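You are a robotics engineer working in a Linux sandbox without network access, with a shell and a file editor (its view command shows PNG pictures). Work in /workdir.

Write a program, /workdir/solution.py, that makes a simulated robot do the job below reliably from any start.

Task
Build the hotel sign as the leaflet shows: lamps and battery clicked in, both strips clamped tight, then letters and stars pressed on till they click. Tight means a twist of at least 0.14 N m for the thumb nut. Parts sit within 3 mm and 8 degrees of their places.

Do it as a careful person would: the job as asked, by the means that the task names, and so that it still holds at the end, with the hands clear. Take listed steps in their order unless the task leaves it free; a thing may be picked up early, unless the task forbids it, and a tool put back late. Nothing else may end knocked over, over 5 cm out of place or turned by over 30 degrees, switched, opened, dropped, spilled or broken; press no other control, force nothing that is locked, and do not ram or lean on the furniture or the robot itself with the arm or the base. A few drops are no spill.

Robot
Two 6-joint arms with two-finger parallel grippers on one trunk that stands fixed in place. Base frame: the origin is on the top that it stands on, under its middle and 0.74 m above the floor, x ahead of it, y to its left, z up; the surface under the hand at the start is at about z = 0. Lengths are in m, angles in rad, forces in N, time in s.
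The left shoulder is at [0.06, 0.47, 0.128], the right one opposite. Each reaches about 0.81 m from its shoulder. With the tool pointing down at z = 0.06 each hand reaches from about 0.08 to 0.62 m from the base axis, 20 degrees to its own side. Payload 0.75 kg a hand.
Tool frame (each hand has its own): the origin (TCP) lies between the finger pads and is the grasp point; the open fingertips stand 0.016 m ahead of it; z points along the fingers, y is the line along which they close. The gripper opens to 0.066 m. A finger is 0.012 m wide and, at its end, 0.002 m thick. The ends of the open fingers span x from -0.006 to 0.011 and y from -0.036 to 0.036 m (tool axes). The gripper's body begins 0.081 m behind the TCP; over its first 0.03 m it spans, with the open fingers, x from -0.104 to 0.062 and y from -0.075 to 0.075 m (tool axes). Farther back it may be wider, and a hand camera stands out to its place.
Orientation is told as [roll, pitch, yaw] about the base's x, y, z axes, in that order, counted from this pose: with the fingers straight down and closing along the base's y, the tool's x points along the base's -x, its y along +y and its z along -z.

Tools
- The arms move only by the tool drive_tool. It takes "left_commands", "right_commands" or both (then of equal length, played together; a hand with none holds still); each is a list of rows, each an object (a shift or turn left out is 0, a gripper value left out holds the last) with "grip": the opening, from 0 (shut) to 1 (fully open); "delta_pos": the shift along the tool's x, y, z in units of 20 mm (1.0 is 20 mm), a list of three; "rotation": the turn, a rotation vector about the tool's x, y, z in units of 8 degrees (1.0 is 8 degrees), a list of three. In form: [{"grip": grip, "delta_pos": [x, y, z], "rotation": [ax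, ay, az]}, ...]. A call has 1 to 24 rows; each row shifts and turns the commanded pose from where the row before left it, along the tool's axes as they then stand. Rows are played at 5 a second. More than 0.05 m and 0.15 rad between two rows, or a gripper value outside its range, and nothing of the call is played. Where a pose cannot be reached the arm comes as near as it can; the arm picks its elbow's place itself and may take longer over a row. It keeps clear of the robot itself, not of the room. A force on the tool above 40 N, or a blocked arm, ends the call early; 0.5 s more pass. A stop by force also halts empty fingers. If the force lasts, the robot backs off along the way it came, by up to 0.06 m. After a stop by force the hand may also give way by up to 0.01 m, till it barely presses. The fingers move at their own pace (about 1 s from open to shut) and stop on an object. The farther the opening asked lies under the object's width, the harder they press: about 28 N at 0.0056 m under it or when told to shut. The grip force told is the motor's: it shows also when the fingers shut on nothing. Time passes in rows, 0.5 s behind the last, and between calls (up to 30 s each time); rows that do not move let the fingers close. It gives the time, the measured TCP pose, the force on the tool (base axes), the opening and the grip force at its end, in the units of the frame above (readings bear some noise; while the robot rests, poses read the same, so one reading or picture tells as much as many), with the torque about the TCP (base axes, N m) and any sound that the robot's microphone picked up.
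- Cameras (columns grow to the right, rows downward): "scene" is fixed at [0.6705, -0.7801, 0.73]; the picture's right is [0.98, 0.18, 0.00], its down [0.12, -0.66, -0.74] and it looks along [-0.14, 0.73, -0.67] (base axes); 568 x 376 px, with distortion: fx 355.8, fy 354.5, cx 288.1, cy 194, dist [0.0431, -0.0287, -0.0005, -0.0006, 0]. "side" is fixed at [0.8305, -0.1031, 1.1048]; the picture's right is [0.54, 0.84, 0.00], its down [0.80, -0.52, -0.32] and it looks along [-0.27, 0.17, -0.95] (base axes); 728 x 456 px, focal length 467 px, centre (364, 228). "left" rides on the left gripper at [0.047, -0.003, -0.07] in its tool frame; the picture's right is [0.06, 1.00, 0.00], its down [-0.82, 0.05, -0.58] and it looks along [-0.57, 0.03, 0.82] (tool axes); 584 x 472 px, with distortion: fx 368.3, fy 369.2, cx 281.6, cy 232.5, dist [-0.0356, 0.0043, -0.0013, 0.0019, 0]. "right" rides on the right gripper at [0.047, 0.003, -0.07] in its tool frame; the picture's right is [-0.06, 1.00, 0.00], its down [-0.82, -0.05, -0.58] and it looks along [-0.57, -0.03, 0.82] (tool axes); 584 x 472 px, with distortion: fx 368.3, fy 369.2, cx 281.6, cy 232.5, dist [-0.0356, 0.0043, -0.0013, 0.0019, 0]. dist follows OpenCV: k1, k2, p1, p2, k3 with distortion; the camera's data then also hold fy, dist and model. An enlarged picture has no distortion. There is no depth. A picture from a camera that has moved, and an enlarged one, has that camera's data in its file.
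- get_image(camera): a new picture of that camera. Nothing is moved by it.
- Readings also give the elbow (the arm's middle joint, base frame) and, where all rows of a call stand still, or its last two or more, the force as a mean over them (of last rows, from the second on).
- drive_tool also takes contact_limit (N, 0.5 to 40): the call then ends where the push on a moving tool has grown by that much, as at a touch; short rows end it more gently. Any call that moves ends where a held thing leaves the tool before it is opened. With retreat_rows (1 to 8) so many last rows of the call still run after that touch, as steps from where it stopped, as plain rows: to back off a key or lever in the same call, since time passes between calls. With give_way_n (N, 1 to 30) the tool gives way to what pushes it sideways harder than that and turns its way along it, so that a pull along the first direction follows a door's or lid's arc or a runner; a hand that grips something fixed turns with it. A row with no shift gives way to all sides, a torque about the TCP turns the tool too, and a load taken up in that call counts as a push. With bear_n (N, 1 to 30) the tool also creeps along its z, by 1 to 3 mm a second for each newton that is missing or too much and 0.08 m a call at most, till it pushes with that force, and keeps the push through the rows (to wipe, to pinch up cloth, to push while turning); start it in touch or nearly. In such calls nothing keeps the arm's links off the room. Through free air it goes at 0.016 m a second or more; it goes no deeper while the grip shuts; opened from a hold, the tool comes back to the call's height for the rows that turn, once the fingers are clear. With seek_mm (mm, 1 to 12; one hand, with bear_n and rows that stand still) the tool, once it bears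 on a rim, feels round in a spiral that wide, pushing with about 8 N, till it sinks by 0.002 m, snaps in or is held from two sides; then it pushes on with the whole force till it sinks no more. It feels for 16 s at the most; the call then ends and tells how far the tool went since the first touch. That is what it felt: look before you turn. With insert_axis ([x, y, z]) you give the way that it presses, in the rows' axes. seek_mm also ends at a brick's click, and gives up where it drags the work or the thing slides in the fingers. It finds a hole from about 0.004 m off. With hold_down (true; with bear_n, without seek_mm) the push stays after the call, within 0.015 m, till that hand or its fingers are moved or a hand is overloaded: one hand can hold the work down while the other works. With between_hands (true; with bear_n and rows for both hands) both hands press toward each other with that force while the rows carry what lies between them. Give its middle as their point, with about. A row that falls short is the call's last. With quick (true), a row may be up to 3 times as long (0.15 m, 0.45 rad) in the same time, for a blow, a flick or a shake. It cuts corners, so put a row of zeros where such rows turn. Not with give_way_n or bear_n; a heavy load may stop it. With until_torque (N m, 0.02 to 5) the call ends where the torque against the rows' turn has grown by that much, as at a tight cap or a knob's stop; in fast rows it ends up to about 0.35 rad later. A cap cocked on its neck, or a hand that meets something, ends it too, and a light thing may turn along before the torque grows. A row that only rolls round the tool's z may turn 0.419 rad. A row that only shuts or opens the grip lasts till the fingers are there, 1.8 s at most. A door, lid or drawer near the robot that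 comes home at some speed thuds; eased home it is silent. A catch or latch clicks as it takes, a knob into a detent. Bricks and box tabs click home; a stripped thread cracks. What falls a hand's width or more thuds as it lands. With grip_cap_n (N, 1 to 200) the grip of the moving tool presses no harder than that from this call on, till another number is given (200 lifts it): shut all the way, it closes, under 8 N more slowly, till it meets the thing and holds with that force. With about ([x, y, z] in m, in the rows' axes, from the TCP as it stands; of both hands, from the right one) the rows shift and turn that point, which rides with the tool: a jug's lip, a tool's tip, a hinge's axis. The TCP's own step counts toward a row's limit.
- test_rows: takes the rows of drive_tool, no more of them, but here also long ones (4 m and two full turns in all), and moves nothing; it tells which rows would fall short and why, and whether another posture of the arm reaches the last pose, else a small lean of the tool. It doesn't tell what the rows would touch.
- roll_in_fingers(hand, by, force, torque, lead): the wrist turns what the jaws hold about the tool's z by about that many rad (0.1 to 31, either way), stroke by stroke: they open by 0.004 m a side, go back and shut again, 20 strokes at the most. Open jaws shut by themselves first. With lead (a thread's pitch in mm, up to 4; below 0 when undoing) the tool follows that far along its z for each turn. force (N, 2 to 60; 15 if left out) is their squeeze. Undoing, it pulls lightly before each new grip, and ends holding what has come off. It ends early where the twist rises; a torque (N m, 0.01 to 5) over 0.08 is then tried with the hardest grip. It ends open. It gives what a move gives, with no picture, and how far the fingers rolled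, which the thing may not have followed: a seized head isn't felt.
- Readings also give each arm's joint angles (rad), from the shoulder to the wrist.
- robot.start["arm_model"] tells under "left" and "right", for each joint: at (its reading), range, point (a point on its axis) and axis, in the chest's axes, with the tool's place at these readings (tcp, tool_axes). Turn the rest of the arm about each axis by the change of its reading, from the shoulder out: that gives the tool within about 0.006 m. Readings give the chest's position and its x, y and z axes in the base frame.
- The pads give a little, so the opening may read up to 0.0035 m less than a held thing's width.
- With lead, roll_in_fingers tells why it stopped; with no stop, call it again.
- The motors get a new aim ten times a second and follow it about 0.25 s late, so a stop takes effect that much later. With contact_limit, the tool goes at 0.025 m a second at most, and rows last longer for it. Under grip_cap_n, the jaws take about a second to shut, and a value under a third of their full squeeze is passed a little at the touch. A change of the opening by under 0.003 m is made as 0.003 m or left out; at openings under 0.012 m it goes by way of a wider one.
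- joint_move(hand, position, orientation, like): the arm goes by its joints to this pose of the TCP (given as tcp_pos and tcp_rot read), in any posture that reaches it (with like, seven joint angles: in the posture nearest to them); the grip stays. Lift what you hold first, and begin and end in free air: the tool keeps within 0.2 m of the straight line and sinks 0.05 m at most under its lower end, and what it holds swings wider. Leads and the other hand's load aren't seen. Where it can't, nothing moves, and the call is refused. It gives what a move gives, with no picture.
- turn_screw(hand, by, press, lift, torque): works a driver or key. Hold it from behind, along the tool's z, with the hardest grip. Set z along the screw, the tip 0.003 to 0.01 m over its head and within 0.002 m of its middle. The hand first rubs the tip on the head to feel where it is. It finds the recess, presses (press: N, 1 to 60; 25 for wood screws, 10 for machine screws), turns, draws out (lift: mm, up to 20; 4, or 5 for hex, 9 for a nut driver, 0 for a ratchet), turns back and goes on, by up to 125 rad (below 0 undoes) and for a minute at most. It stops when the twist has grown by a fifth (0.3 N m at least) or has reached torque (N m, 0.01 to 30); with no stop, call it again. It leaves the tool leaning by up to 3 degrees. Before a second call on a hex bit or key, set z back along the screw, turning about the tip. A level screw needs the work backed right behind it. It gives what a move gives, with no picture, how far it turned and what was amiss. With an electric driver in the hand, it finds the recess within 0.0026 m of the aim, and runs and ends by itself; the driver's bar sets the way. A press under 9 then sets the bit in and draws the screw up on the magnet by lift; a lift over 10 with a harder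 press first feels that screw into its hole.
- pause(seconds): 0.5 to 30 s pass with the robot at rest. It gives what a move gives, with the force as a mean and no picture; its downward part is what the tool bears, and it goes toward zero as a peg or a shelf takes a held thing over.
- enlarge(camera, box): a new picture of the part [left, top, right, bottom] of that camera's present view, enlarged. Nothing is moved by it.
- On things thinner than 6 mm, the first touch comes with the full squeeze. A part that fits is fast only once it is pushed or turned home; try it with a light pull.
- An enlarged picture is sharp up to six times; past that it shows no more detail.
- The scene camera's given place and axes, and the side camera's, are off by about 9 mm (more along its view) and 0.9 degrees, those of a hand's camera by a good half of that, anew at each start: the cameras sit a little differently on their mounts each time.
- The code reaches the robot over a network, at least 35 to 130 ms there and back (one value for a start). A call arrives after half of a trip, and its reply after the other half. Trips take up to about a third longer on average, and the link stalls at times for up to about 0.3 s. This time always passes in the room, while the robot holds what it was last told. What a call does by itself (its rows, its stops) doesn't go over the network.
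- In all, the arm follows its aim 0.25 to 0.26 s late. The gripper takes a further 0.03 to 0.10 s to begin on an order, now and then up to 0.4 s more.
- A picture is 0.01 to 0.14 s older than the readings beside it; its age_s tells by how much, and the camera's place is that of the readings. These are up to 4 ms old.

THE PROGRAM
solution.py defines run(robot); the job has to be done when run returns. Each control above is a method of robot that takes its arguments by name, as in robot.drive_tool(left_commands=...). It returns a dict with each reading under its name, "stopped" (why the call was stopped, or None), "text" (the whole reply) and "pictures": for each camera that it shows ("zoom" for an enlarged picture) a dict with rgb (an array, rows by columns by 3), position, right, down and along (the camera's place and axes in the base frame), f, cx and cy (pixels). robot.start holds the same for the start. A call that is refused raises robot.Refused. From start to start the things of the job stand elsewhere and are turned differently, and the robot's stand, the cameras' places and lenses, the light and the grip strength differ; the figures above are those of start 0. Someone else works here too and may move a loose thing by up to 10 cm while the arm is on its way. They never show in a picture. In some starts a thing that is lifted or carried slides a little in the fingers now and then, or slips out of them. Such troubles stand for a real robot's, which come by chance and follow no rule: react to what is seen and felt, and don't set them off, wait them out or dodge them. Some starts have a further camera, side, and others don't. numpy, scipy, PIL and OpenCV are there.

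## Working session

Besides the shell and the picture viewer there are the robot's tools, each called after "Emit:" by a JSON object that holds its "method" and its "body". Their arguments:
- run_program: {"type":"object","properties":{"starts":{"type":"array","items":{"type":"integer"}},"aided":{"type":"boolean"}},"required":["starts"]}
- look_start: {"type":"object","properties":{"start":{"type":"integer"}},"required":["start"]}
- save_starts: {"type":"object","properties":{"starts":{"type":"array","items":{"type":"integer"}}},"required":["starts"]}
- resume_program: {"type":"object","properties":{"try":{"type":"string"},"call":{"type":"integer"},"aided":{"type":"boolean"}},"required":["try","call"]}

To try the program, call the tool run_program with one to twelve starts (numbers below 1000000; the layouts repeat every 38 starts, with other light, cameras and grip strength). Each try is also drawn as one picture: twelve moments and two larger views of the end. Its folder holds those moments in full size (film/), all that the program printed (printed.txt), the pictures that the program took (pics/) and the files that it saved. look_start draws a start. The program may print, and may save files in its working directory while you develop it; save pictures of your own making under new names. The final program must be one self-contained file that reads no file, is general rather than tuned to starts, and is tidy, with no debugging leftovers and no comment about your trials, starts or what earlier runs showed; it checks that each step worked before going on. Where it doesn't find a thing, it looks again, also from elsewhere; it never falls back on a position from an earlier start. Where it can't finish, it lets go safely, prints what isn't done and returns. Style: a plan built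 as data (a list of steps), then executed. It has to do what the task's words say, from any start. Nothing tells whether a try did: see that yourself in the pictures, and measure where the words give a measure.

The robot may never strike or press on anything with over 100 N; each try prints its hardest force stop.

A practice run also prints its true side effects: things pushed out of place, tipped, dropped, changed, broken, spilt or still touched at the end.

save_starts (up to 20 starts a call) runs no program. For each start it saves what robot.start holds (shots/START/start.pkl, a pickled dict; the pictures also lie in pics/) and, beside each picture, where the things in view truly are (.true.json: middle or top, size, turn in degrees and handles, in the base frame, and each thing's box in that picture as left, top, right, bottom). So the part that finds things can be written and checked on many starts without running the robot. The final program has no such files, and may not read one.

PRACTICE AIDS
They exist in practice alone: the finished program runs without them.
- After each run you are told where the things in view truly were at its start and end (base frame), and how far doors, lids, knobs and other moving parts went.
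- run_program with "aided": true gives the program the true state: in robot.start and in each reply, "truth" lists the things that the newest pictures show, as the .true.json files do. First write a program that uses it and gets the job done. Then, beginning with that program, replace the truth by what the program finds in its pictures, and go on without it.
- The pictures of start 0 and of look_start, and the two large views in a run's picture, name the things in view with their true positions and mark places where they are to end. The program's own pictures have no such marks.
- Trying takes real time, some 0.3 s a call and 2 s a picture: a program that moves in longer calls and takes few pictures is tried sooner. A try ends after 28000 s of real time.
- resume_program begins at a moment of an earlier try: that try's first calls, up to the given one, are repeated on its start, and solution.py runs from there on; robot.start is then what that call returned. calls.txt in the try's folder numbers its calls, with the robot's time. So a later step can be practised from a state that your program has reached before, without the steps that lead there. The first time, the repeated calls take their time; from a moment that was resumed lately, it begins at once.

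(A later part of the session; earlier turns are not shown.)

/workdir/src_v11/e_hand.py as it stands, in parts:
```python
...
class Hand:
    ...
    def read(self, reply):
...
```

```bash
cd /workdir && cat src/f_world.py src/g_scout.py
```

```text
# ---------------------------------------------------------------- what stands where

AREA = (0.10, 0.80, -0.72, 0.68)
COUNT = {"case": 1, "leaflet": 1, "board": 2, "star strip": 1, "letter strip": 1, "bar": 2,
         "battery": 1, "nut": 2, "lamp": 4, **dict.fromkeys("HOTEL", 1), "star": 3}
SYMMETRY = {"board": 2, "bar": 2, "battery": 2, "lamp": 2, "H": 2, "O": 2, "star": 5, "nut": 6}
LOOKALIKES = {"case": ((0, math.pi),), "star strip": ((0, math.pi), (0.06, 0), (-0.06, 0))}
FURNITURE = ("case", "leaflet", "board")
MARGINS = (1, 2, 4, 7, 11, 14)
LEVEL = spread((3, 3, 1.5), (0.7, 0.7, 4))
TOPPLED = 60 * DEG


def leaning(x, y, yaw):
    """The frame of the leaflet with the middle of its lower edge at x, y."""
    return flat(x, y, 3 * MM, yaw) @ frame(rz(TURN / 4) @ rx(60 * DEG))


def level(T, z=None):
    return flat(*T[:2, 3], T[2, 3] if z is None else z, yaw_of(T))


def lies_of(kind):
    """How a thing may be turned after a fall."""
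    rolls = np.array((90,) if kind == "nut" else (25, 48) if kind in RAILED[:2] else (40, 90)) * DEG
    rolls = np.r_[rolls, -rolls] if SYMMETRY.get(kind, 1) % 2 else rolls
    lies = rx(rolls) if kind == "nut" else np.concatenate([rx(rolls), ry(rolls)])
    return [lie for lie in lies if np.ptp(SHAPES[kind].point @ lie[2]) < 0.056]


class Thing:
    def __init__(self, kind, pose):
        self.kind, self.pose, self.origin, self.shape, self.misses = kind, pose, pose, HANDLED[kind], 0

    @property
    def middle(self):
        return apply(self.pose, UP * self.shape.top / 2)

    def hull(self, view):
        return cv2.convexHull(view.pixels(self.shape.point, self.pose).astype(np.float32))


class Relief:
    """The height of everything on the table, on a grid of 1 mm, widened by each of the margins."""

    STEP = 0.25 * MM

    def __init__(self, things):
        self.corner = np.array(AREA[::2])
        size = np.round((np.array(AREA[1::2]) - self.corner) / MM).astype(int)
        height = np.zeros(size[::-1], np.float32)
        for thing in things:
            T, shape = thing.pose, thing.shape
            if tilt_of(T) < 5 * DEG:
                M = np.c_[T[:2, :2] * shape.CELL, T[:2, :2] @ shape.corner + T[:2, 3] - self.corner] / MM
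                layer = cv2.warpAffine(shape.height, M, tuple(size), flags=cv2.INTER_NEAREST, borderValue=-1)
                np.maximum(height, layer + np.float32(T[2, 3]), out=height)
            elif thing.kind != "leaflet":
                P = apply(T, shape.point)
                hull = cv2.convexHull(np.round((P[:, :2] - self.corner) / MM).astype(np.int32))
                np.maximum(height, cv2.fillConvexPoly(np.zeros_like(height), hull, P[:, 2].max()), out=height)
        height = cv2.convertScaleAbs(height, alpha=1 / self.STEP)
        self.maps = np.array([height] + [cv2.dilate(height, disc(r)) for r in MARGINS])
        self.leaflets = [inv(t.pose) for t in things if t.kind == "leaflet"]

    def height(self, P, margin=-1):
        j, i = np.moveaxis(np.round((P[..., :2] - self.corner) / MM).astype(int), -1, 0)
        return self.STEP * self.maps[margin + 1, i.clip(0, self.maps.shape[1] - 1), j.clip(0, self.maps.shape[2] - 1)]

    def from_leaflet(self, P):
        gap = np.full(P.shape[:-1], np.inf)
        for T in self.leaflets:
            local = apply(T, P)
            gap = np.minimum(gap, np.linalg.norm(local - local.clip((-0.21, 0, -0.01), (0.21, 0.297, 0)), axis=-1))
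        return gap

    def gaps(self, hand, T, opening):
        """How far the gripper stays above the table's things, with three margins, and how far
        gripper and arm stay from the leaflet."""
        points, finger, margin = GRIPPER
        P = apply(T, points) + finger * (T[:, :3, 1] * np.reshape(opening, (-1, 1)) / 2)[:, None]
        bottom = P[..., 2] - np.take(MARGINS, margin) * 0.4 * MM
        over = [(bottom - self.height(P, np.minimum(margin + k, 5))).min(-1) for k in range(3)]
        middles, radii = hand.spheres(hand.ik(T))
        beside = np.minimum(self.from_leaflet(P).min(-1) - 5 * MM, (self.from_leaflet(middles) - radii).min(-1))
        return over, beside

    def cost(self, hand, T, opening, wary=6 * MM):
        """How awkward each of these poses of the tool is; infinite where it can't be taken."""
        shape = T.shape[:-2]
        T, opening = T.reshape(-1, 4, 4), np.broadcast_to(opening, shape).ravel()
        cost = hand.strain(T)
        reached = np.flatnonzero(np.isfinite(cost))
        for part in (reached[i:i + 300] for i in range(0, len(reached), 300)):
            over, beside = self.gaps(hand, T[part], opening[part])
            extra = 0.5 * (over[1] < -MM) + 0.3 * (over[2] < -MM) + 40 * np.maximum(wary + 0.015 - beside, 0)
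            cost[part] += np.where((over[0] < -MM) | (beside < wary), np.inf, extra)
        return cost.reshape(shape)


class World:
    def __init__(self):
        self.things, self.built, self.reliefs = [], [], {}

    def of(self, kind):
        return [t for t in self.things if t.kind == kind]

    def build(self, built):
        """Note which parts are on the case, each with its seat."""
        self.built, shape = built, case_shape()
        for kind, seat in built:
            shape.add(SHAPES[kind], seat)
            for x, y, radius in PINS.get(kind, ()):
                shape.solid(ring(x, y + seat[1, 3] / MM, radius), RIM + STRIP + 7)
        self.of("case")[0].shape = shape.done()

    def mark_tray(self):
        """The board that the strips lie on has rails."""
        for board in self.of("board"):
            for strip in self.of("star strip"):
                x, y, _ = apply(inv(board.pose), strip.pose[:3, 3])
                if abs(x) < 0.15 and abs(y) < 0.125 and board.shape is not TRAY:
                    board.shape, board.pose = TRAY, board.pose @ flat(0, 0, 0, math.pi * (y > 0))

    def relief(self, *without):
        things = [t for t in self.things if t not in without]
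        key = tuple((t.shape, t.pose.round(3).tobytes()) for t in things)
        relief = self.reliefs.pop(key, None) or Relief(things)
        self.reliefs = dict(list(self.reliefs.items())[-3:] + [(key, relief)])
        return relief

    def ground(self):
        return self.relief(*(t for t in self.things if t.kind not in FURNITURE))

    def floor(self, kind, T):
        """The height at which a thing of this kind comes to lie at T."""
        if kind in FURNITURE:
            return 0.0
        P = apply(T, SHAPES[kind].point)
        return float(np.percentile(self.ground().height(P if kind in RAILED else (P + 3 * T[:3, 3]) / 4), 97))

    def settle(self, view, kind, T, cov):
        """Fit a loose thing that is near T as one that lies level, or else tilted or on its side."""
        shape = SHAPES[kind]
        if kind == "leaflet":
            return view.track(shape, T, cov + spread(2, 1))
        pivot, eye = flat(0, 0, -shape.top), view.camera[:3, 3]
        ray = apply(T, UP * shape.top / 2) + UP * shape.top / 2 - eye
        rest = level(T)
        for _ in range(2):
            z = self.floor(kind, rest)
            rest = flat(*(eye + ray * (z + shape.top - eye[2]) / ray[2])[:2], z, yaw_of(T))
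        fit = view.track(shape, rest, cov + carry(LEVEL, pivot), 2)
        tilted = tilt_of(T) > 5 * DEG
        if kind in FURNITURE or not 0.25 * (not tilted) <= fit.support < (0.75 if kind in RAILED[:2] else 0.9):
            return fit
        others, tilting = [], spread((2, 2, 3), (*np.minimum(0.6 / shape.high[::-1], 12), 4))
        if tilt_of(T) > TOPPLED:
            others.append(view.track(shape, T, carry(cov + LEVEL, inv(level(T)) @ T), 3))
        else:
            if tilted or fit.support < 0.7 or self.uneven(kind, fit.pose):
                others += [view.track(shape, S, cov + carry(tilting, pivot), 3) for S in [fit.pose] + [T] * tilted]
            for k in (-1, 1) * (kind in ("lamp", "battery")):
                roll = frame(rx(k * TURN / 4), (0, k * shape.top / 2, shape.high[1]))
                others.append(view.track(shape, level(fit.pose, z) @ roll, carry(cov + LEVEL + spread(2, 0), roll), 3))
        others = [f for f in others if f.evidence > 1.15 * fit.evidence and tilt_of(f.pose) > 5 * DEG and f.pose[2, 3] > -5 * MM]
        return max(others, key=lambda f: f.support + 0.04 * f.pose[:3, 2] @ T[:3, 2], default=fit)

    def uneven(self, kind, T):
        """Whether there is an edge or another thing here that a thing could be propped on."""
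        size = norm(SHAPES[kind].high)
        others = (t for t in self.things if t.kind not in FURNITURE)
        beside = any(0.012 < norm(t.pose[:2, 3] - T[:2, 3]) < size + min(norm(t.shape.high), 0.03) for t in others)
        return beside or np.ptp(self.ground().height(apply(T, SHAPES[kind].point * 1.4))) > 2 * MM

    def guesses(self, view, kind, shape=None, fallen=False):
        """Places in a picture where a thing of this kind may be, each with a score."""
        shape = shape or SHAPES[kind]
        if kind == "leaflet":
            plans = (Plan(view, leaning(x, 0, a * DEG), (-0.6, 0.6, -0.15, 0.4), 4 * MM)
                     for x, a in zip(*every((0.26, 0.29, 0.32, 0.35, 0.38), (-14, 0, 14))))
            found = [g for plan in plans for g in plan.search(shape, 0, np.arange(-9, 10, 3) * DEG, 1, 100)]
            return [(s, leaning(*(T[:3, 3] - T[:3, 1] * (T[2, 3] - 3 * MM) / T[2, 1])[:2], yaw_of(T) - TURN / 4))
                    for s, T in sorted(found, key=lambda g: -g[0])[:3]]
        radius, span = norm(shape.high - shape.low) / 2, TURN / (1 if fallen else SYMMETRY.get(kind, 1))
        cell, points = (1.5 * MM, 50) if radius < 0.1 else (4 * MM, 110)
        yaws = np.linspace(0, span, math.ceil(span * radius / (2.5 * cell)), endpoint=False)
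        if fallen:
            return [g for z in (13 * MM, 36 * MM) for lie in lies_of(kind)
                    for g in view.plan(z, AREA, cell).search(shape, lie[2, 2] * shape.top / 2, yaws, 2, points, lie)]
        z, height = {"case": (14 * MM, 14 * MM), "board": (6 * MM, 6 * MM)}.get(kind, (19 * MM, shape.top))
        return view.plan(z, AREA, cell).search(shape, height, yaws, 8, points)

    def find(self, views, wanted, doubt=spread(0, 0), anywhere=False):
        """Look in these pictures for so many more things of each kind, and note them. What may lie
        anywhere may have fallen, also onto the case."""
        guesses, kinds = [], [kind for kind in wanted if wanted[kind] > 0]
        for view in views:
            view.seeming = self.lookalikes(view, kinds) if anywhere else []
            guesses += [(score, kind, fallen, view, T) for kind in kinds for fallen in range(1 + anywhere)
                        for score, T in self.guesses(view, kind, fallen=fallen)
                        if score > 0.3 and not self.taken(view, kind, T, anywhere)]
            view.plans.clear()
        fits, tried = [], Counter()
        for score, kind, fallen, view, T in sorted(guesses, key=lambda g: -g[0]):
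            if tried[kind, fallen] < 4 + 3 * wanted[kind]:
                tried[kind, fallen] += 1
                fit = self.settle(view, kind, T, doubt + fallen * spread(4, 2))
                for x, yaw in () if fallen and fit.support < 0.55 else LOOKALIKES.get(kind, ()):
                    other = self.settle(view, kind, fit.pose @ flat(x, 0, 0, yaw), doubt)
                    fit = other if other.support > fit.support and other.evidence > 0.7 * fit.evidence else fit
                whole = fit.share > 0.3 if kind in FURNITURE else fit.share > 0.6 and not self.sunk(kind, fit.pose)
                if fit.support > 0.6 and whole:
                    fits.append((fit.support * min(fit.share, 1) ** 0.35 * fit.evidence ** 0.15, kind, view, fit))
        wanted, found = dict(wanted), []
        for _, kind, view, fit in sorted(fits, key=lambda f: -f[0]):
            if wanted[kind] > 0 and not self.taken(view, kind, fit.pose, anywhere):
                wanted[kind] -= 1
                found.append(Thing(kind, fit.pose))
                self.things.append(found[-1])
                found[-1].fit = fit
        return found

    def verify(self, views, thing):
        """Correct the pose of a loose thing from a picture, or forget the thing if it doesn't show there."""
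        for view in views:
            fit = self.settle(view, thing.kind, thing.pose, spread((4, 4, 2.5), (0.5, 0.5, 2)))
            if fit.support > 0.55 and fit.share > 0.2:
                thing.pose = fit.pose
                return True
        self.things.remove(thing)
        return False

    def doubtful(self, view):
        """The loose things that a picture should show but doesn't."""
        shown = [t for t in self.things if t.kind not in ("case", "leaflet") and view.looks_down_on(t.middle)
                 and view.usable(view.pixels(t.shape.point, t.pose)).mean() > (0.4 if t.kind == "board" else 0.8)]
        return [t for t in shown if self.settle(view, t.kind, t.pose, spread(2, 2)).support < 0.55]

    def sunk(self, kind, T):
        """Whether a thing at T would be inside the table or the case."""
        P = apply(T, SHAPES[kind].point)
        return T[2, 3] < -8 * MM or np.median(self.ground().height(P) - P[:, 2]) > 4 * MM

    def lookalikes(self, view, kinds):
        """What seem to be loose things of these kinds on the case: those that are built in, and bare prints."""
        case = self.of("case")[0]
        things = [Thing(kind, case.pose @ seat) for kind, seat in self.built if kind in kinds]
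        prints = [(kind, seat @ flat(x * MM, 0, STRIP * MM)) for base, seat in self.built
                  for kind, x in BORNE.get(base, ()) if kind in kinds]
        seen = prints and view.track(case.shape, case.pose, spread((3, 3, 1), (0.5, 0.5, 1)))
        for kind, place in prints:
            fit = view.fit(PRINTS[kind], seen.pose @ place, spread((0.8, 0.8, 0.3), (0.2, 0.2, 0.5)), (3, 2))
            if seen.support < 0.5 or fit.share < 0.7 or fit.support > 0.72:
                things.append(Thing(kind, case.pose @ above(place, -SHAPES[kind].top)))
        return things

    def taken(self, view, kind, T, anywhere):
        """Whether something known already shows where this thing would be, or the room behind the table."""
        uv = tuple(view.pixels(UP * SHAPES[kind].top, T))
        if kind in ("case", "leaflet"):
            return False
        if kind == "board":
            return any(norm(t.pose[:3, 3] - T[:3, 3]) < 0.25 for t in self.things if t.kind in ("board", "case"))
        others = [t for t in self.things if t.kind != "board" and not (anywhere and t.kind == "case")]
        others += [t for t in view.seeming if t.kind == kind]
        return not view.looks_down_on(T[:3, 3]) or any(cv2.pointPolygonTest(t.hull(view), uv, True) > -4 for t in others)


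# ---------------------------------------------------------------- getting about and looking round

class Trouble(Exception):
    """Something did not go as it should; the step may be tried again."""


class OutOfReach(Trouble):
    """The case has to stand elsewhere for this step."""


LOOKOUTS = ((0.52, 0.30, 0.42), (0.60, 0.18, 0.30), (0.60, 0.40, 0.30), (0.53, 0.50, 0.33), (0.40, 0.38, 0.30),
            (0.40, 0.14, 0.30))


class Scout:
    """Moves the hands through free air and keeps the picture of the world up to date."""

    def __init__(self, robot):
        self.robot, self.world = robot, World()
        self.hands = self.left, self.right = Hand(robot, "left"), Hand(robot, "right")
        self.calibration = Calibration(self.hands)
        self.expected = dict(COUNT)

    @property
    def case(self):
        return self.world.of("case")[0]

    def missing(self, *kinds):
        return {kind: self.expected[kind] - len(self.world.of(kind)) for kind in kinds or self.expected}

    # moving

    def headroom(self, hand, path):
        """The least room that a hand and its load have along a path of joint angles."""
        relief = self.world.relief(hand.load)
        q = np.vstack([np.linspace(a, b, 4 + int(14 * np.abs(b - a).max())) for a, b in zip(path, path[1:])])
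        T = hand.fk(q + hand.error)
        over, beside = relief.gaps(hand, T, hand.width)
        room = np.minimum(over[2] - 0.012, beside - 0.006)
        if hand.load:
            P = apply(T @ hand.hold, hand.load.shape.point[::7])
            room = np.minimum(room, np.minimum(P[..., 2] - relief.height(P, 5), relief.from_leaflet(P)).min(-1) - 0.012)
        return room.min() - min(room[0], room[-1], 0)

    def travel(self, hand, T):
        """Take a hand to T by its joints, raising the arm on the way as far as is needed."""
        for other in self.hands:
            if other is not hand:
                self.park(other)
        self.swing(hand, T)

    def swing(self, hand, T):
        self.rise(hand)
        start, goal, paths = hand.q, hand.joints_for(T), []
        for lift in (0, 0.08, 0.16, 0.3, 0.5):
            up = np.array([0, -lift, 0, 0, 0, 0])
            paths += [[start, goal]] if not lift else [[start, goal + up, goal], [start, start + up, goal],
                                                        [start, start + up, goal + up, goal]]
        for q in max(paths, key=lambda path: min(self.headroom(hand, path), -1e-4))[1:]:
            q, hand.parked = np.clip(q, LOW, HIGH), False
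            if hand.jump(q + hand.lag.mean(0))["stopped"] and norm(hand.q - q) > 0.1:
                raise Trouble("the arm was stopped on its way")

    def rise(self, hand, height=CLEAR):
        start, way = hand.pose, height - hand.tip[2]
        if way > 0.008:
            hand.glide(above(start, min(way, 0.03)), above(start, way))

    def park(self, hand):
        if not hand.parked:
            self.swing(hand, tool_at((0.37, 0.45 * hand.side, 0.22), hand.side * -0.3))
            hand.parked = True

    # looking

    def viewpoint(self, hand, point, distance, slant=0.0, heading=None):
        """A pose from which the hand's camera has this point in its view."""
        yaw, lean, far = every(np.arange(24) * 15 * DEG, np.arange(-15, 41, 5) * DEG, (1, 1.2, 1.5))
        T = tool_at((0, 0, 0), yaw, lean)
        camera = T @ hand.mount
        ray = camera[:, :3, :3] @ unit(np.array([0, -0.1, 1]))
        T = shifted(T, np.asarray(point) - (distance * far)[:, None] * ray - camera[:, :3, 3])
        cost = 3 * np.abs(np.arccos(-ray[:, 2]) - slant) + 4 * (far - 1) + 0.2 * np.abs(hand.ik(T) - hand.q).max(1)
        cost += 0.4 * self.world.relief().cost(hand, T, OPEN, 0.025)
        cost += np.where(apply(T, TIP[None])[:, 0, 2] < CLEAR, np.inf, 0)
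        if heading is not None:
            cost += 2 * np.abs(wrap(yaw - heading))
        return T[cost.argmin()] if np.isfinite(cost.min()) else None

    def peek(self, hand, point, distance, slant=0.0, heading=None):
        """Go and take a picture of a point; a list with that picture, or an empty one."""
        T = self.viewpoint(hand, point, distance, slant, heading)
        if T is None:
            return []
        self.travel(hand, T)
        hand.spread()
        return [hand.look()]

    def see_case(self, hand, view, doubt=spread((3, 3, 0.5), (0.3, 0.3, 1)), moved=1.5, anew=True):
        """Find the case in a picture, anew if it isn't where it was, and learn from it. It may have
        been moved by about so many mm."""
        case = self.case
        unsure = self.calibration.unsure(hand, case.pose)
        fit = view.track(case.shape, case.pose, doubt + unsure)
        if anew and fit.support < 0.62:
            starts = [case.pose] + [T for _, T in self.world.guesses(view, case.kind, case.shape)[:3]]
            starts += [T @ flat(0, 0, 0, math.pi) for T in starts[1:]]
            wide = spread((8, 8, 1), (0.3, 0.3, 3)) + unsure
            other = max((view.track(case.shape, level(T, 0), wide) for T in starts), key=lambda f: f.support * f.share ** 0.3)
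            fit = other if other.support > max(fit.support + 0.08, 0.6) else fit
        if fit.support < (0.5 if anew else 0.38):
            return None
        seen = self.calibration.learn(hand, view, fit, moved)
        case.pose = level(seen, 0)
        return seen

    def calibrate(self, hand):
        heading = math.atan2(*(self.case.pose[:3, 3] - hand.shoulder)[1::-1])
        seen = 0
        for distance, slant, turn in ((0.25, 30, 0.9), (0.22, 45, 0), (0.25, 30, -0.9), (0.3, 15, 1.6), (0.3, 15, -1.6)):
            if seen < 3:
                for view in self.peek(hand, self.case.pose[:3, 3], distance, slant * DEG, heading + turn * hand.side):
                    seen += self.see_case(hand, view, moved=0) is not None
        if seen < 2:
            raise Trouble(f"the {hand.name} hand's camera can't make out the case")

    def find_case(self):
        for hand in (self.right, self.left):
            for y in (-0.04, -0.16, 0.08):
                for view in self.peek(hand, (0.52, y, 0), 0.36, 20 * DEG):
                    if self.world.find([view], {"case": 1}, spread((5, 5, 8), (4, 4, 0))):
                        return self.see_case(hand, view, spread(8, 3))
        raise Trouble("the case is nowhere to be seen")

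    def find_leaflet(self, hand):
        """The arms pass close over the leaflet's corners, so its place has to be known well."""
        world = self.world
        rough = world.of("leaflet")
        middle = np.mean([apply(t.pose, (0, 0.06, 0)) for t in rough], 0)
        for shift in (0, 0.12, -0.12):
            views = self.peek(hand, middle + (0, shift, 0), 0.36, 15 * DEG)
            if world.find(views, {"leaflet": 1}, spread((10, 4, 4), 1.5)):
                world.things = [t for t in world.things if t not in rough]
                return

    def find_all(self, views, anywhere=False):
        world = self.world
        for view in views:
            for leaflet in world.of("leaflet"):
                view.hide(leaflet.hull(view))
        world.find(views, self.missing("board"), spread((3, 3, 1), 1))
        world.find(views, self.missing(*RAILED[:2]), spread((3, 3, 8), 0), anywhere)
        world.mark_tray()
        world.find(views, {kind: n for kind, n in self.missing().items() if kind not in FURNITURE}, anywhere=anywhere)

    def nearer(self, point):
        return min(self.hands, key=lambda hand: norm(point - hand.shoulder))

    def confirm(self, thing):
        """Look at a thing from near by; tells whether it is there."""
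        distance = 0.15 + norm(thing.shape.high)
        return self.world.verify(self.peek(self.nearer(thing.middle), thing.middle, distance, 20 * DEG), thing)

    def seek(self, place, distance, slant, anywhere):
        """Look at a place for missing things. What is no longer seen there, or is seen anew, gets a closer look."""
        world = self.world
        for view in self.peek(self.nearer(place), place, distance, slant):
            for thing in world.doubtful(view) if anywhere else ():
                self.confirm(thing)
            known = list(world.things)
            self.find_all([view], anywhere)
            for thing in [t for t in world.things if t not in known]:
                self.confirm(thing)

    def hunt(self, kind, near, tries, anywhere):
        """Look for a missing thing from ever more places, beginning with those near a point."""
        places = [np.r_[near[:2], 0]] + list(stack(*every((0.3, 0.42, 0.54, 0.66), np.arange(-0.54, 0.55, 0.12)), 0))
        for k, place in enumerate(sorted(places, key=lambda p: norm(p - places[0]))[:tries]):
            if self.missing(kind)[kind] > 0:
                self.seek(place, 0.25, 27 * DEG * (k % 2), anywhere)

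    def home(self, kind):
        """The middle of the board on which a kind is handed out."""
        kin = [t.origin[:3, 3] for t in self.world.things if (t.kind in ON_TRAY) == (kind in ON_TRAY)]
        places = [t.pose[:3, 3] for t in self.world.of("board")] or [self.case.pose[:3, 3]]
        return max(places, key=lambda place: sum(norm(p - place) < 0.18 for p in kin))

    def survey(self):
        world = self.world
        if not world.find([View(self.robot.start["pictures"]["scene"])], {"leaflet": 1}, spread((12, 8, 8), 2)):
            world.things += [Thing("leaflet", leaning(x, y, 0)) for x in (0.29, 0.35) for y in (-0.17, 0.17)]
        self.find_case()
        views = []
        for hand in (self.right, self.left):
            self.calibrate(hand)
            if hand is self.right:
                self.find_leaflet(hand)
            views += [view for x, y, distance in LOOKOUTS for view in self.peek(hand, (x, y * hand.side, 0), distance)]
        self.find_all(views)
        for kind in self.expected:
            if kind not in FURNITURE:
                self.hunt(kind, self.home(kind), 10, False)
```

```bash
cd /workdir && cat src/b_shape.py src/c_view.py | head -380
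```

```text
# ---------------------------------------------------------------- shapes

# How the colour changes from outside an edge to inside it; ANY takes every change.
ANY = (0, 0, 0)
DARK = (-0.45, -0.45, -0.45)
LIGHT = (0.45, 0.45, 0.45)
RED = (0.8, -0.9, 0)
PINK = (0.6, -1.2, -0.6)
WHITE = (-0.15, 0.2, 0.9)
YELLOW = (0.5, 0.4, -1.1)
ORANGE = (0.4, -0.3, -0.8)
BLUE = (-0.8, -0.2, 0.8)


def box(x0, x1, y0, y1, radius=0.0):
    corners = np.array([(x1, y0), (x1, y1), (x0, y1), (x0, y0)], float)
    if not radius:
        return corners
    inward = np.array([(-1, 1), (-1, -1), (1, -1), (1, 1)]) * radius
    angles = [np.linspace(k - 1, k, 4) * math.pi / 2 for k in range(4)]
    return np.vstack([c + i + radius * np.c_[np.cos(a), np.sin(a)]
                      for c, i, a in zip(corners, inward, angles)])


def ring(x, y, radius, n=12, inner=None, phase=math.pi / 2):
    a = phase + np.arange(n) * 2 * math.pi / n
    r = np.where(np.arange(n) % 2, inner or radius, radius)
    return np.c_[x + r * np.cos(a), y + r * np.sin(a)]


def disc(radius):
    return cv2.getStructuringElement(cv2.MORPH_ELLIPSE, (2 * radius + 1,) * 2)


class Shape:
    """The edges of a thing made of upright prisms and flat prints. It is drawn in mm,
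    with outlines running counter-clockwise and holes clockwise."""

    CELL = 0.5 * MM

    def __init__(self, step=1.5, bevel=0.0):
        self.step, self.bevel, self.rows, self.solids = step, bevel, [], []

    def edge(self, a, b, face, other, colour, crease=0.0, printed=False, weight=1.0, step=None):
        a, b = np.array([a, b], float) - self.bevel * np.add(face, other)
        length = norm(b - a)
        n = max(1, round(length / (step or self.step)))
        for t in (np.arange(n) + 0.5) / n:
            self.rows.append(np.r_[(a + t * (b - a)) * MM, (b - a) / length, face, other, colour,
                                   crease, printed, weight])

    @staticmethod
    def sides(outline):
        for a, b in zip(outline, np.roll(outline, -1, 0)):
            yield a, b, unit(np.array([b[1] - a[1], a[0] - b[0], 0.0]))

    def mark(self, outline, z, colour, weight=1.0, step=None):
        for a, b, out in self.sides(np.array(outline, float)):
            self.edge((*a, z), (*b, z), UP, out, colour, printed=True, weight=weight, step=step)
        return self

    def sockets(self, places):
        """Add the round holes of the underside."""
        for x, y, radius in places:
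            for a, b, out in self.sides(ring(x, y, radius)):
                self.edge((*a, 0), (*b, 0), -UP, out, DARK, printed=True, step=0.8)
        return self

    def prism(self, outline, z0, z1, colour, crease=0.5, foot=1.0, weight=1.0, step=None):
        outline = np.array(outline, float)
        sides = list(self.sides(outline))
        for (a, b, out), (_, c, nxt) in zip(sides, sides[1:] + sides[:1]):
            self.edge((*a, z1), (*b, z1), UP, out, colour, crease, weight=weight, step=step)
            if foot:
                self.edge((*a, z0), (*b, z0), -UP, out, colour, crease, weight=weight * foot, step=step)
            if np.cross(out, nxt)[2] > 0:
                sharp = 0.6 * crease * (out @ nxt < 0.5)
                self.edge((*b, z0), (*b, z1), out, nxt, colour, sharp, weight=weight, step=step)
        return self.solid(outline, z0 if self.is_hole(outline) else z1)

    @staticmethod
    def is_hole(outline):
        return cv2.contourArea(outline.astype(np.float32), oriented=True) < 0

    def solid(self, outline, z):
        self.solids.append((np.array(outline, float) * MM, z * MM))
        return self

    def add(self, other, T):
        R = T[:3, :3]
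        for r in other.rows:
            self.rows.append(np.r_[apply(T, r[:3]), (r[3:12].reshape(3, 3) @ R.T).ravel(), r[12:17], r[17] / 2])
        self.solids += [(o @ R[:2, :2].T + T[:2, 3], z + T[2, 3]) for o, z in other.solids]
        return self

    def done(self):
        r = np.array(self.rows)
        self.point, self.along, self.face, self.other, self.colour = np.split(r[:, :15], 5, 1)
        self.crease, self.printed, self.weight = r[:, 15], r[:, 16] > 0, r[:, 17]
        corners = np.vstack([o for o, _ in self.solids])
        self.low, self.high = corners.min(0), corners.max(0)
        self.top = max(z for _, z in self.solids)
        self.corner = self.low - 2 * self.CELL
        size = np.ceil((self.high - self.corner) / self.CELL).astype(int) + 3
        self.height = np.full(size[::-1], -1.0, np.float32)
        for outline, z in self.solids:
            cells = np.round((outline - self.corner) / self.CELL * 16).astype(np.int32)
            filled = cv2.fillPoly(self.height.copy(), [cells], float(z), shift=4)
            self.height = filled if self.is_hole(outline) else np.maximum(self.height, filled)
        self.height = cv2.erode(self.height, np.ones((3, 3)))
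        return self

    def height_at(self, P):
        ij = np.round((P[..., :2] - self.corner) / self.CELL).astype(int)
        ij = np.clip(ij, 0, np.array(self.height.shape[::-1]) - 1)
        return self.height[ij[..., 1], ij[..., 0]]

    def seen_from(self, eye):
        """Indices, expected colour changes and weights of the edge points that an eye sees."""
        ray = unit(eye - self.point)
        a, b = (ray * self.face).sum(1), (ray * self.other).sum(1)
        outline = ((a > 0) != (b > 0)) | self.printed
        weight = self.weight * np.where(outline, 1.0, self.crease * (a > 0.03) * (b > 0.03))
        weight[self.printed & (a < 0.1)] = 0
        index = np.flatnonzero(weight > 0)
        ray, start = ray[index], self.point[index] + 0.2 * MM * (self.face + self.other)[index]
        length = np.abs(self.top * (ray[:, 2] > 0) - start[:, 2]) / np.maximum(np.abs(ray[:, 2]), 0.2)
        path = start[:, None] + ray[:, None] * (length[:, None] * np.linspace(0.03, 1, 24) ** 1.3)[..., None]
        index = index[((self.height_at(path) < path[..., 2] + 0.3 * MM) | (path[..., 2] < 0.3 * MM)).all(1)]
        return index, self.colour[index] * outline[index, None], weight[index]


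# ---------------------------------------------------------------- pictures

class Fit:
    """A pose found in a picture, its covariance, the share of the thing's edges that were in
    view, and the share of these that were found (support). Evidence also grows with their number."""

    def __init__(self, pose, cov, support=0.0, share=0.0, edges=0.0):
        self.pose, self.cov, self.support, self.share, self.edges = pose, cov, support, share, edges
        self.evidence = edges * (support - 0.35)


class View:
    """A picture without distortion, its camera's frame, and a mask of what may be used."""

    def __init__(self, picture, camera=None):
        rgb = np.ascontiguousarray(picture["rgb"])
        self.f = np.array([picture["f"], picture.get("fy", picture["f"])])
        self.c = np.array([picture["cx"], picture["cy"]])
        self.size = np.array(rgb.shape[1::-1])
        self.free = np.ones(rgb.shape[:2], np.uint8)
        if np.any(picture.get("dist", 0)):
            K = np.array([[self.f[0], 0, self.c[0]], [0, self.f[1], self.c[1]], [0, 0, 1]])
            maps = cv2.initUndistortRectifyMap(K, np.array(picture["dist"], float), None, K,
                                               tuple(self.size), cv2.CV_32FC1)
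            rgb = cv2.remap(rgb, *maps, cv2.INTER_CUBIC, borderMode=cv2.BORDER_REPLICATE)
            self.free = cv2.remap(self.free, *maps, cv2.INTER_NEAREST)
        self.free = cv2.erode(self.free, np.ones((5, 5)), borderValue=0)
        self.rgb = cv2.GaussianBlur(rgb.astype(np.float32), (0, 0), 0.7)
        self.camera, self.plans, self.seeming = self.told(picture) if camera is None else camera, {}, []

    @staticmethod
    def told(picture):
        u, _, v = np.linalg.svd(np.c_[picture["right"], picture["down"], picture["along"]])
        return frame(u @ v, picture["position"])

    def pixels(self, P, T=np.eye(4)):
        C = apply(inv(self.camera) @ T, P)
        return C[..., :2] / np.maximum(C[..., 2:], 0.004) * self.f + self.c

    def plan(self, z, area, cell):
        if (z, cell) not in self.plans:
            self.plans[z, cell] = Plan(self, flat(0, 0, z), area, cell)
        return self.plans[z, cell]

    def looks_down_on(self, point):
        return unit(point - self.camera[:3, 3])[2] < -0.55

    def sample(self, uv, image=None):
        image = self.rgb if image is None else image
        uv = np.asarray(uv, np.float32)
        out = cv2.remap(image, uv.reshape(len(uv), -1, 2), None, cv2.INTER_LINEAR, borderMode=cv2.BORDER_REPLICATE)
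        return out.reshape(uv.shape[:-1] + image.shape[2:])

    def hide(self, hull):
        cv2.fillConvexPoly(self.free, np.round(hull).astype(np.int32), 0)
        cv2.polylines(self.free, [np.round(hull).astype(np.int32)], True, 0, 7)

    def usable(self, uv):
        ij = np.clip(np.round(uv).astype(int), 0, self.size - 1)
        return self.free[ij[..., 1], ij[..., 0]] > 0

    def edges(self, shape, T):
        """The edge points of a shape at pose T that show: place, pixel, inward normal,
        expected colour change, weight, and how a change of pose moves each along its normal."""
        M = inv(self.camera) @ T
        index, colour, weight = shape.seen_from(inv(M)[:3, 3])
        C = apply(M, shape.point[index])
        uv = self.pixels(shape.point[index], T)
        keep = (C[:, 2] > 0.02) & self.usable(uv)
        index, colour, weight, C, uv = index[keep], colour[keep], weight[keep], C[keep], uv[keep]
        P = shape.point[index]
        plane = unit(np.cross(C, shape.along[index] @ M[:3, :3].T))
        outward = np.where(shape.printed[index, None], 0, shape.face[index]) + shape.other[index]
        plane *= -np.sign((plane * (outward @ M[:3, :3].T)).sum(1, keepdims=True) + 1e-12)
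        normal = unit(plane[:, :2] / self.f)
        slope = normal * self.f
        pull = np.c_[slope, -(slope * C[:, :2]).sum(1) / C[:, 2]] / C[:, 2:] @ M[:3, :3]
        return P, uv, normal, colour, weight, np.c_[pull, np.cross(P, pull)]

    def response(self, uv, normal, colour, reach):
        """Strength of the expected edge at whole pixels up to reach along each normal."""
        steps = np.arange(-reach - 1, reach + 2)[None, :, None] * normal[:, None] + uv[:, None]
        aside = normal[:, None, ::-1] * [1, -1]
        profile = sum(self.sample(steps + k * aside) for k in (-1.2, 0, 1.2)) / 3
        change = (profile[:, 2:] - profile[:, :-2]) / 2
        signed = (change * colour[:, None]).sum(2)
        strength = np.where(colour.any(1)[:, None], signed, 0.75 * np.linalg.norm(change, axis=2))
        return np.maximum(strength, 0) * self.usable(steps[:, 1:-1])

    def match(self, uv, normal, colour, reach):
        """Distance along each normal to the likeliest edge, and how clear that edge is (0 to 1)."""
        r = self.response(uv, normal, colour, math.ceil(reach) + 1)
        left, mid, right = r[:, :-2], r[:, 1:-1], r[:, 2:]
        where = np.arange(mid.shape[1]) - mid.shape[1] // 2
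        where = where + np.clip(0.5 * (right - left) / np.maximum(2 * mid - left - right, 1e-6), -0.5, 0.5)
        merit = (mid >= left) * (mid >= right) * np.sqrt(mid) * np.exp(-0.9 * (where / reach) ** 2)
        best = (np.arange(len(r)), merit.argmax(1))
        return where[best], np.clip((mid[best] - 1.5) / 6, 0, 1) * (merit[best] > 0)

    def fit(self, shape, T, cov, reaches=(6, 4, 3, 2, 2), mean=None):
        """Refine the pose T of a shape by its edges; mean and cov tell what is known beforehand."""
        mean = T if mean is None else mean
        prior = np.linalg.inv(cov)
        for reach in reaches:
            _, uv, normal, colour, weight, J = self.edges(shape, T)
            if len(uv) < 12:
                return Fit(T, cov)
            gap, clear = self.match(uv, normal, colour, reach)
            away, d = offset(mean, T), np.zeros(6)
            for width in np.geomspace(reach, max(0.3 * reach, 0.6), 4):
                w = weight * clear / (1 + ((gap - J @ d) / width) ** 2) ** 2
                info = J.T @ (J * w[:, None]) + prior
                d = np.linalg.solve(info, J.T @ (w * gap) - prior @ away)
            T = T @ nudge(d)
            found = clear * np.exp(-0.5 * ((gap - J @ d) / 1.0) ** 2)
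        whole = shape.seen_from(apply(inv(T), self.camera[:3, 3]))[2].sum()
        edges = weight.sum()
        return Fit(T, np.linalg.inv(info), weight @ found / edges, edges / max(whole, 1), edges)

    def slide(self, shape, T, cov, tries=3000, keep=1):
        """The poses among many drawn from cov whose edges agree best with the picture."""
        _, uv, normal, colour, weight, J = self.edges(shape, T)
        if len(uv) < 12:
            return [T]
        pick = np.linspace(0, len(uv) - 1, min(len(uv), 400)).astype(int)
        uv, normal, colour, weight, J = uv[pick], normal[pick], colour[pick], weight[pick], J[pick]
        root = np.linalg.cholesky(cov)
        moves = (J @ root).astype(np.float32)
        scale = float(np.median(np.linalg.norm(moves, axis=1)))
        reach = int(np.clip(3.5 * scale, 6, 70))
        table = np.minimum(self.response(uv, normal, colour, reach), 14) * weight[:, None]
        table = np.pad(table, ((0, 0), (1, 1))).astype(np.float32)
        rows, chance = np.arange(len(uv)) * table.shape[1], np.random.default_rng(1)
        pool, size = np.zeros((1, 6), np.float32), 1.2
        while True:
            blur = max(0.8, 0.22 * size * scale)
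            soft = cv2.GaussianBlur(table, (2 * int(3 * blur) + 1, 1), blur) * math.sqrt(blur)
            drawn = pool[chance.integers(len(pool), size=tries)] + size * chance.standard_normal((tries, 6), np.float32)
            drawn = np.vstack([pool, drawn])
            cells = np.clip(np.rint(drawn @ moves.T).astype(np.int32) + reach + 1, 0, 2 * reach + 2)
            score = soft.ravel()[cells + rows].mean(1) - 0.01 * (drawn ** 2).sum(1)
            order, chosen = np.argsort(-score)[:300], []
            for k in order:
                if all(np.abs(moves @ (drawn[k] - c)).max() > 2 * blur + 1 for c in chosen):
                    chosen.append(drawn[k])
                    if len(chosen) == 8:
                        break
            pool, size, tries = np.array(chosen), size * 0.4, 1500
            if blur <= 0.8:
                return [T @ nudge(root @ c) for c in pool[:keep]]

    def track(self, shape, T, cov, keep=3):
        """The best fit of a shape that is known to lie within cov of the pose T."""
        fits = [self.fit(shape, start, cov, (4, 3, 2, 2), T) for start in self.slide(shape, T, cov, keep=keep)]
        fits.append(self.fit(shape, T, cov))
        prior, most = np.linalg.inv(cov), max(1, *(fit.edges for fit in fits))

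        def merit(fit):
            away = offset(T, fit.pose)
            return fit.evidence / most - 0.003 * away @ prior @ away

        if shape.high[0] > 0.1:
            best = max(fits, key=merit).pose
            fits += [self.fit(shape, best @ flat(x * MM, 0), cov, (3, 2, 2), T) for x in (-3, 3)]
        return max(fits, key=merit)


class Plan:
    """A picture as seen square onto a plane, for finding outlines that lie in or near that plane."""

    LEVELS, PAD = 5, 60

    def __init__(self, view, plane, area, cell):
        coarse = stack(*every(np.arange(area[0], area[1], 0.01), np.arange(area[2], area[3], 0.01)), 0.0)
        seen = coarse[view.usable(view.pixels(coarse, plane))]
        self.plane, self.cell, self.maps, self.empty = plane, cell, {}, len(seen) < 20
        if not self.empty:
            self.corner = seen.min(0) - (0.01, 0.01, 0)
            xs, ys = (np.arange(self.corner[k], seen[:, k].max() + 0.01, cell) for k in (0, 1))
            uv = view.pixels(stack(xs[None], ys[:, None], 0.0), plane)
            seen = view.usable(uv)
            size = np.median(np.linalg.norm(np.diff(uv, axis=0), axis=2)[seen[1:]])
            image = view.sample(uv, cv2.GaussianBlur(view.rgb, (0, 0), 0.35 * size))
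            inner = cv2.erode(seen.astype(np.float32), np.ones((3, 3)))[..., None]
            self.slopes = [cv2.Sobel(image, cv2.CV_32F, 1 - k, k, scale=0.125) * inner for k in (0, 1)]

    def strengths(self, colour):
        """How clear an edge is near each cell, for 24 directions of its inward normal."""
        if colour not in self.maps:
            self.maps[colour] = []
            if any(colour):
                gx, gy = (cv2.transform(g, np.float32([colour])) for g in self.slopes)
            else:
                xx, xy, yy = (0.56 * (self.slopes[i] * self.slopes[j]).sum(2) for i, j in ((0, 0), (0, 1), (1, 1)))
            for angle in np.arange(24) * TURN / 24:
                c, s = math.cos(angle), math.sin(angle)
                if any(colour):
                    across, along = c * gx + s * gy, np.abs(c * gy - s * gx)
                else:
                    square = c * c * xx + 2 * c * s * xy + s * s * yy
                    across, along = np.sqrt(np.abs(square)), np.sqrt(np.abs(xx + yy - square))
                clear = np.sqrt(np.clip((across - 1.2 * along - 2) / 20, 0, 1))
                clear = cv2.convertScaleAbs(clear + cv2.dilate(clear, np.ones((3, 3))), alpha=self.LEVELS / 2)
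                self.maps[colour].append(np.pad(clear, self.PAD))
        return self.maps[colour]

    def search(self, shape, height, yaws, count, points, lie=np.eye(3)):
        """Scores and poses of the best places for a shape, turned by lie, whose level at this height is the plane."""
        if self.empty:
            return []
        P, face, other = shape.point @ lie.T, shape.face @ lie.T, shape.other @ lie.T
        across = np.cross(shape.along @ lie.T, UP)
        across *= -np.sign((across * (other + face * ~shape.printed[:, None])).sum(1, keepdims=True))
        shows = (face[:, 2] > 0.1) ^ ((other[:, 2] > 0.1) & ~shape.printed)
        total = np.cumsum(shape.weight * shows * np.linalg.norm(across, axis=1))
        index = np.searchsorted(total, (np.arange(points) + 0.5) / points * total[-1])
        size, whole = self.slopes[0].shape[:2], points * self.LEVELS
        self.maps = {colour: self.strengths(colour) for colour in set(map(tuple, shape.colour[index]))}
        maps = [self.maps[tuple(colour)] for colour in shape.colour[index]]
        middle = np.r_[(P.min(0) + P.max(0))[:2] / 2, height]
        best, turned = np.zeros(size, np.min_scalar_type(whole)), np.zeros(size, np.float32)
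        for yaw in yaws:
            cells = np.rint((P[index] - middle) @ rz(yaw).T / self.cell).astype(int)
            inward = across[index] @ rz(yaw).T
            sectors = np.rint(np.arctan2(inward[:, 1], inward[:, 0]) / TURN * 24).astype(int) % 24
            score = np.zeros_like(best)
            for (j, i, _), sector, strength in zip(cells.clip(-self.PAD, self.PAD) + self.PAD, sectors, maps):
                score += strength[sector][i:i + size[0], j:j + size[1]]
            turned[score > best] = yaw
            best = np.maximum(best, score)
        best = cv2.GaussianBlur(best.astype(np.float32), (3, 3), 0.4) / whole
        peaks = np.argwhere(best >= np.maximum(cv2.dilate(best, np.ones((9, 9))), 0.1))
        peaks = sorted(map(tuple, peaks), key=lambda k: -best[k])[:count]
        return [(best[i, j], self.plane @ flat(*(self.corner[:2] + np.array([j, i]) * self.cell), 0, float(turned[i, j]))
                 @ frame(lie, -middle)) for i, j in peaks]
```

```bash
cd /workdir && cat src/[a-m]_*.py > tmp/final.py && python3 - <<'E'
import ast,re,collections
src=open('tmp/final.py').read(); t=ast.parse(src)
names=collections.Counter(re.findall(r'[A-Za-z_]\w*',src))
defs=[]
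for n in ast.walk(t):
    if isinstance(n,(ast.FunctionDef,ast.ClassDef)): defs.append(n.name)
    if isinstance(n,ast.Assign):
        for tg in n.targets:
            for m in ast.walk(tg):
                if isinstance(m,ast.Name): defs.append(m.id)
                if isinstance(m,ast.Attribute): defs.append(m.attr)
print('once:',sorted({d for d in defs if names[d]==1}))
for n in ast.walk(t):
    if isinstance(n,ast.FunctionDef):
        body=' '.join(ast.unparse(b) for b in n.body); w=set(re.findall(r'[A-Za-z_]\w*',body))
        for a in n.args.args:
            if a.arg not in w and a.arg!='self': print('unused arg',n.name,a.arg)
        st={m.id for m in ast.walk(n) if isinstance(m,ast.Name) and isinstance(m.ctx,ast.Store)}
        ld={m.id for m in ast.walk(n) if isinstance(m,ast.Name) and isinstance(m.ctx,ast.Load)}
        if st-ld-{'_'}: print('unused local',n.name,st-ld-{'_'})
print(max(map(len,src.splitlines())), sum(len(l)>120 for l in src.splitlines()))
E
grep -n "options\|until_torque\|contact_limit\|grip_cap" src/*.py
```

```text
once: []
unused local prism {'c'}
unused arg tighten kind
130 13
src/e_hand.py:169:    def play(self, aims, grip=None, **options):
src/e_hand.py:189:            self.read(self.robot.drive_tool(**{self.name + "_commands": rows[i:i + 24]}, **options))
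src/e_hand.py:195:    def glide(self, *poses, step=0.03, grip=None, **options):
src/e_hand.py:206:        reply = self.play(aims, grip, **options)
src/e_hand.py:208:        if self.synced and not options and abs(moved) > 0.003 and moved * (path[-1] - path[-2])[1] > 0:
src/e_hand.py:249:    def roll(self, angle, point, **options):
src/e_hand.py:255:        return self.play(list(aims[1:]) + [aims[-1]] * 2, **options)
src/e_hand.py:257:    def grip(self, opening, **options):
src/e_hand.py:258:        return self.play([self.aim], opening, **options)
src/h_plan.py:395:                poses, opening, options = flat(path[:, 0], path[:, 1], 0, path[:, 2]), min(width[0] + 12 * MM, OPEN), []
src/h_plan.py:401:                            options.append((cost[k] + reach(hand, T, opening, relief).max(), hand, holds[k]))
src/h_plan.py:402:                cost, hand, hold = min(options, key=lambda option: option[0], default=(np.inf, None, None))
src/i_build.py:405:        hand.roll(last, SPINDLE, until_torque=SNUG)
```

```bash
cd /workdir && export PYTHONPATH=$PYTHONPATH:. && cat tmp/nuts.py | head -30; python3 tmp/nuts.py runs/030_start*/ 2>&1 | tail -20 | cut -c1-220; cat runs/0{28,29,30}_start*/log.txt | grep -o "('heard', '[^']*')" | sort | uniq -c
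```

```text
import re,glob,sys,numpy as np
def vec(s): return np.array([float(x) for x in s.split()])
for run in sorted(glob.glob('runs/02[6-8]_start*')):
    L=open(run+'/log.txt').read().split('\n'); on=False; out=''
    for i,l in enumerate(L):
        if l.startswith('STEP'):
            if out: print(run[5:],out)
            on='thumb nut' in l; out=''
        if not on: continue
        if l.startswith('  thing'): z=vec(re.search(r'\[(.*?)\]',l)[1])[2]
        if l.startswith('  load'):
            tip=vec(re.search(r'tip \[(.*?)\]',L[i-2])[1])[2]
            t=vec(re.search(r'tip \[(.*?)\]',L[i+1])[1]) if 'onward' in L[i+1] else [0,0,0]
            lean=re.search(r"'lean', (-?\d+)",L[i+1]); 
            out+=' | %s pick %.1f fit %.1f (%+.1f) lean %s %s'%(L[i-1].split()[0],tip-z,t[2],t[2]-tip+z,lean and lean[1],'REST' if 'REST' in L[i+1] else '')
        if l.startswith('  sight'):
            r=vec(re.search(r'rel \[(.*?)\]',l)[1])
            if r[2]<14 and not L[i+1].split()[1:2]==['glide']: out+=' (%.1f %.1f %.1f)'%tuple(r[:3])
        if l.startswith('  laid'): out+=' LAID %.1f'%vec(re.search(r'rel \[(.*?)\]',l)[1])[2]
        if 'TROUBLE' in l: out+=' !!'
027_start0  | r pick 4.8 fit 4.3 (-0.5) lean 22  (-0.6 -0.3 7.2) LAID 1.4
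027_start15  | r pick 4.4 fit 4.8 (+0.4) lean 27  (0.4 -0.1 3.9) LAID 4.5
027_start15  | r pick 3.7 fit 3.5 (-0.2) lean 14  (2.6 -0.3 10.9) (2.7 -0.4 10.9) (2.1 -0.3 10.9) (2.2 -0.4 11.0) (2.0 0.3 10.9) (2.2 0.3 10.9) (3.6 0.7 11.1) (3.8 0.6 11.2) (0.5 -1.9 11.2) (0.6 -1.9 11.2) (-2.8 1.4 13.6
027_start16  | r pick 3.4 fit 4.3 (+0.9) lean -13  (-0.5 -0.1 9.1) (1.1 0.1 3.6) LAID 3.8
027_start19  | r pick 8.0 fit 7.8 (-0.2) lean 21  (-0.2 -0.1 4.7) LAID 4.1
027_start19  | r pick 5.4 fit 5.9 (+0.5) lean 37  (0.5 -0.4 10.1) (1.2 0.6 4.3) LAID 4.5
027_start7  | r pick 6.6 fit 9.7 (+3.1) lean 25 REST | r pick 3.6 fit 6.5 (+2.9) lean -4  (-0.4 -1.4 2.7) LAID 4.1
027_start7  | r pick 4.0 fit 3.8 (-0.2) lean 22 REST | l pick 3.1 fit 3.7 (+0.6) lean -13  (-0.1 -0.8 5.0) LAID 5.5
028_start15  | r pick 5.0 fit 6.1 (+1.1) lean 27  (1.2 0.5 5.4) LAID 5.2
028_start15  | r pick 2.4 fit 3.6 (+1.2) lean 17  (-0.1 0.9 10.4) (-0.2 0.9 10.3) (-1.4 0.1 9.7) (-1.5 0.0 9.6) (0.2 -0.3 10.5) (0.3 -0.4 10.6) (-2.6 -0.2 13.5) (1.7 1.4 12.6) (-0.9 1.7 12.0) (0.9 0.4 12.7) (-0.5 1.9 12.
028_start16  | r pick 4.8 fit 5.0 (+0.2) lean 14  (-0.5 0.6 4.3) LAID 5.1
028_start16  | r pick 7.9 fit 6.9 (-1.0) lean 21 REST | l pick 5.1 fit 6.0 (+0.9) lean -12  (-1.4 0.2 5.2) LAID 4.8
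028_start4  | r pick 6.4 fit 6.5 (+0.1) lean 20  (-0.6 0.3 4.3) LAID 4.5
028_start4  | r pick 4.2 fit 4.6 (+0.4) lean 20 REST | l pick 2.0 fit 3.5 (+1.5) lean 15  (0.7 -0.5 4.3) LAID 3.7
028_start6  | r pick 3.7 fit 4.0 (+0.3) lean 15  (0.3 -0.9 10.3) (0.3 -0.9 10.3) (0.3 -0.6 10.1) (0.3 -0.5 10.1) (0.7 -0.8 10.1) (0.8 -0.8 10.2) (-0.1 0.2 9.7) (-0.9 0.4 4.2) LAID 3.6
028_start6  | r pick 4.6 fit 5.1 (+0.5) lean 36 REST | l pick 6.3 fit 8.0 (+1.7) lean 14  (-0.8 0.2 9.5) (-0.7 0.3 9.4) (0.9 0.0 9.2) (0.7 0.0 8.2) (0.4 0.2 3.7) LAID 3.9
028_start8  | r pick 6.6 fit 7.1 (+0.5) lean 15 REST | l pick 4.6 fit 4.3 (-0.3) lean 15  (-0.1 -0.2 11.0) (-0.1 -0.1 11.0) (0.3 -0.5 10.8) (0.2 -0.5 10.7) (0.0 -0.3 10.7) (-0.0 -0.3 10.7) (-0.1 1.8 11.0) (-0.1 1.8 11.0)
028_start8  | r pick 4.7 fit 4.8 (+0.1) lean 15  (1.6 0.7 10.9) (1.7 0.8 11.0) (1.0 0.3 11.0) (1.2 0.4 11.0) (0.5 -0.1 10.9) (0.6 0.0 10.9) (1.1 0.9 10.8) (1.2 1.0 10.9) (0.1 -0.7 10.9) (0.2 -0.5 11.0) (0.5 0.7 10.9) (0.
028_start9  | r pick 3.1 fit 3.8 (+0.7) lean 15  (-0.6 0.6 4.1) LAID 3.9
028_start9  | r pick 5.1 fit 6.3 (+1.2) lean 37  (-0.8 -0.6 12.0) (-0.4 -0.3 13.8) (0.8 -0.0 10.1) (0.8 0.0 10.2) (1.3 0.1 12.0) (-0.1 -0.5 4.7) LAID 4.0
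    247 ('heard', 'snap')
```

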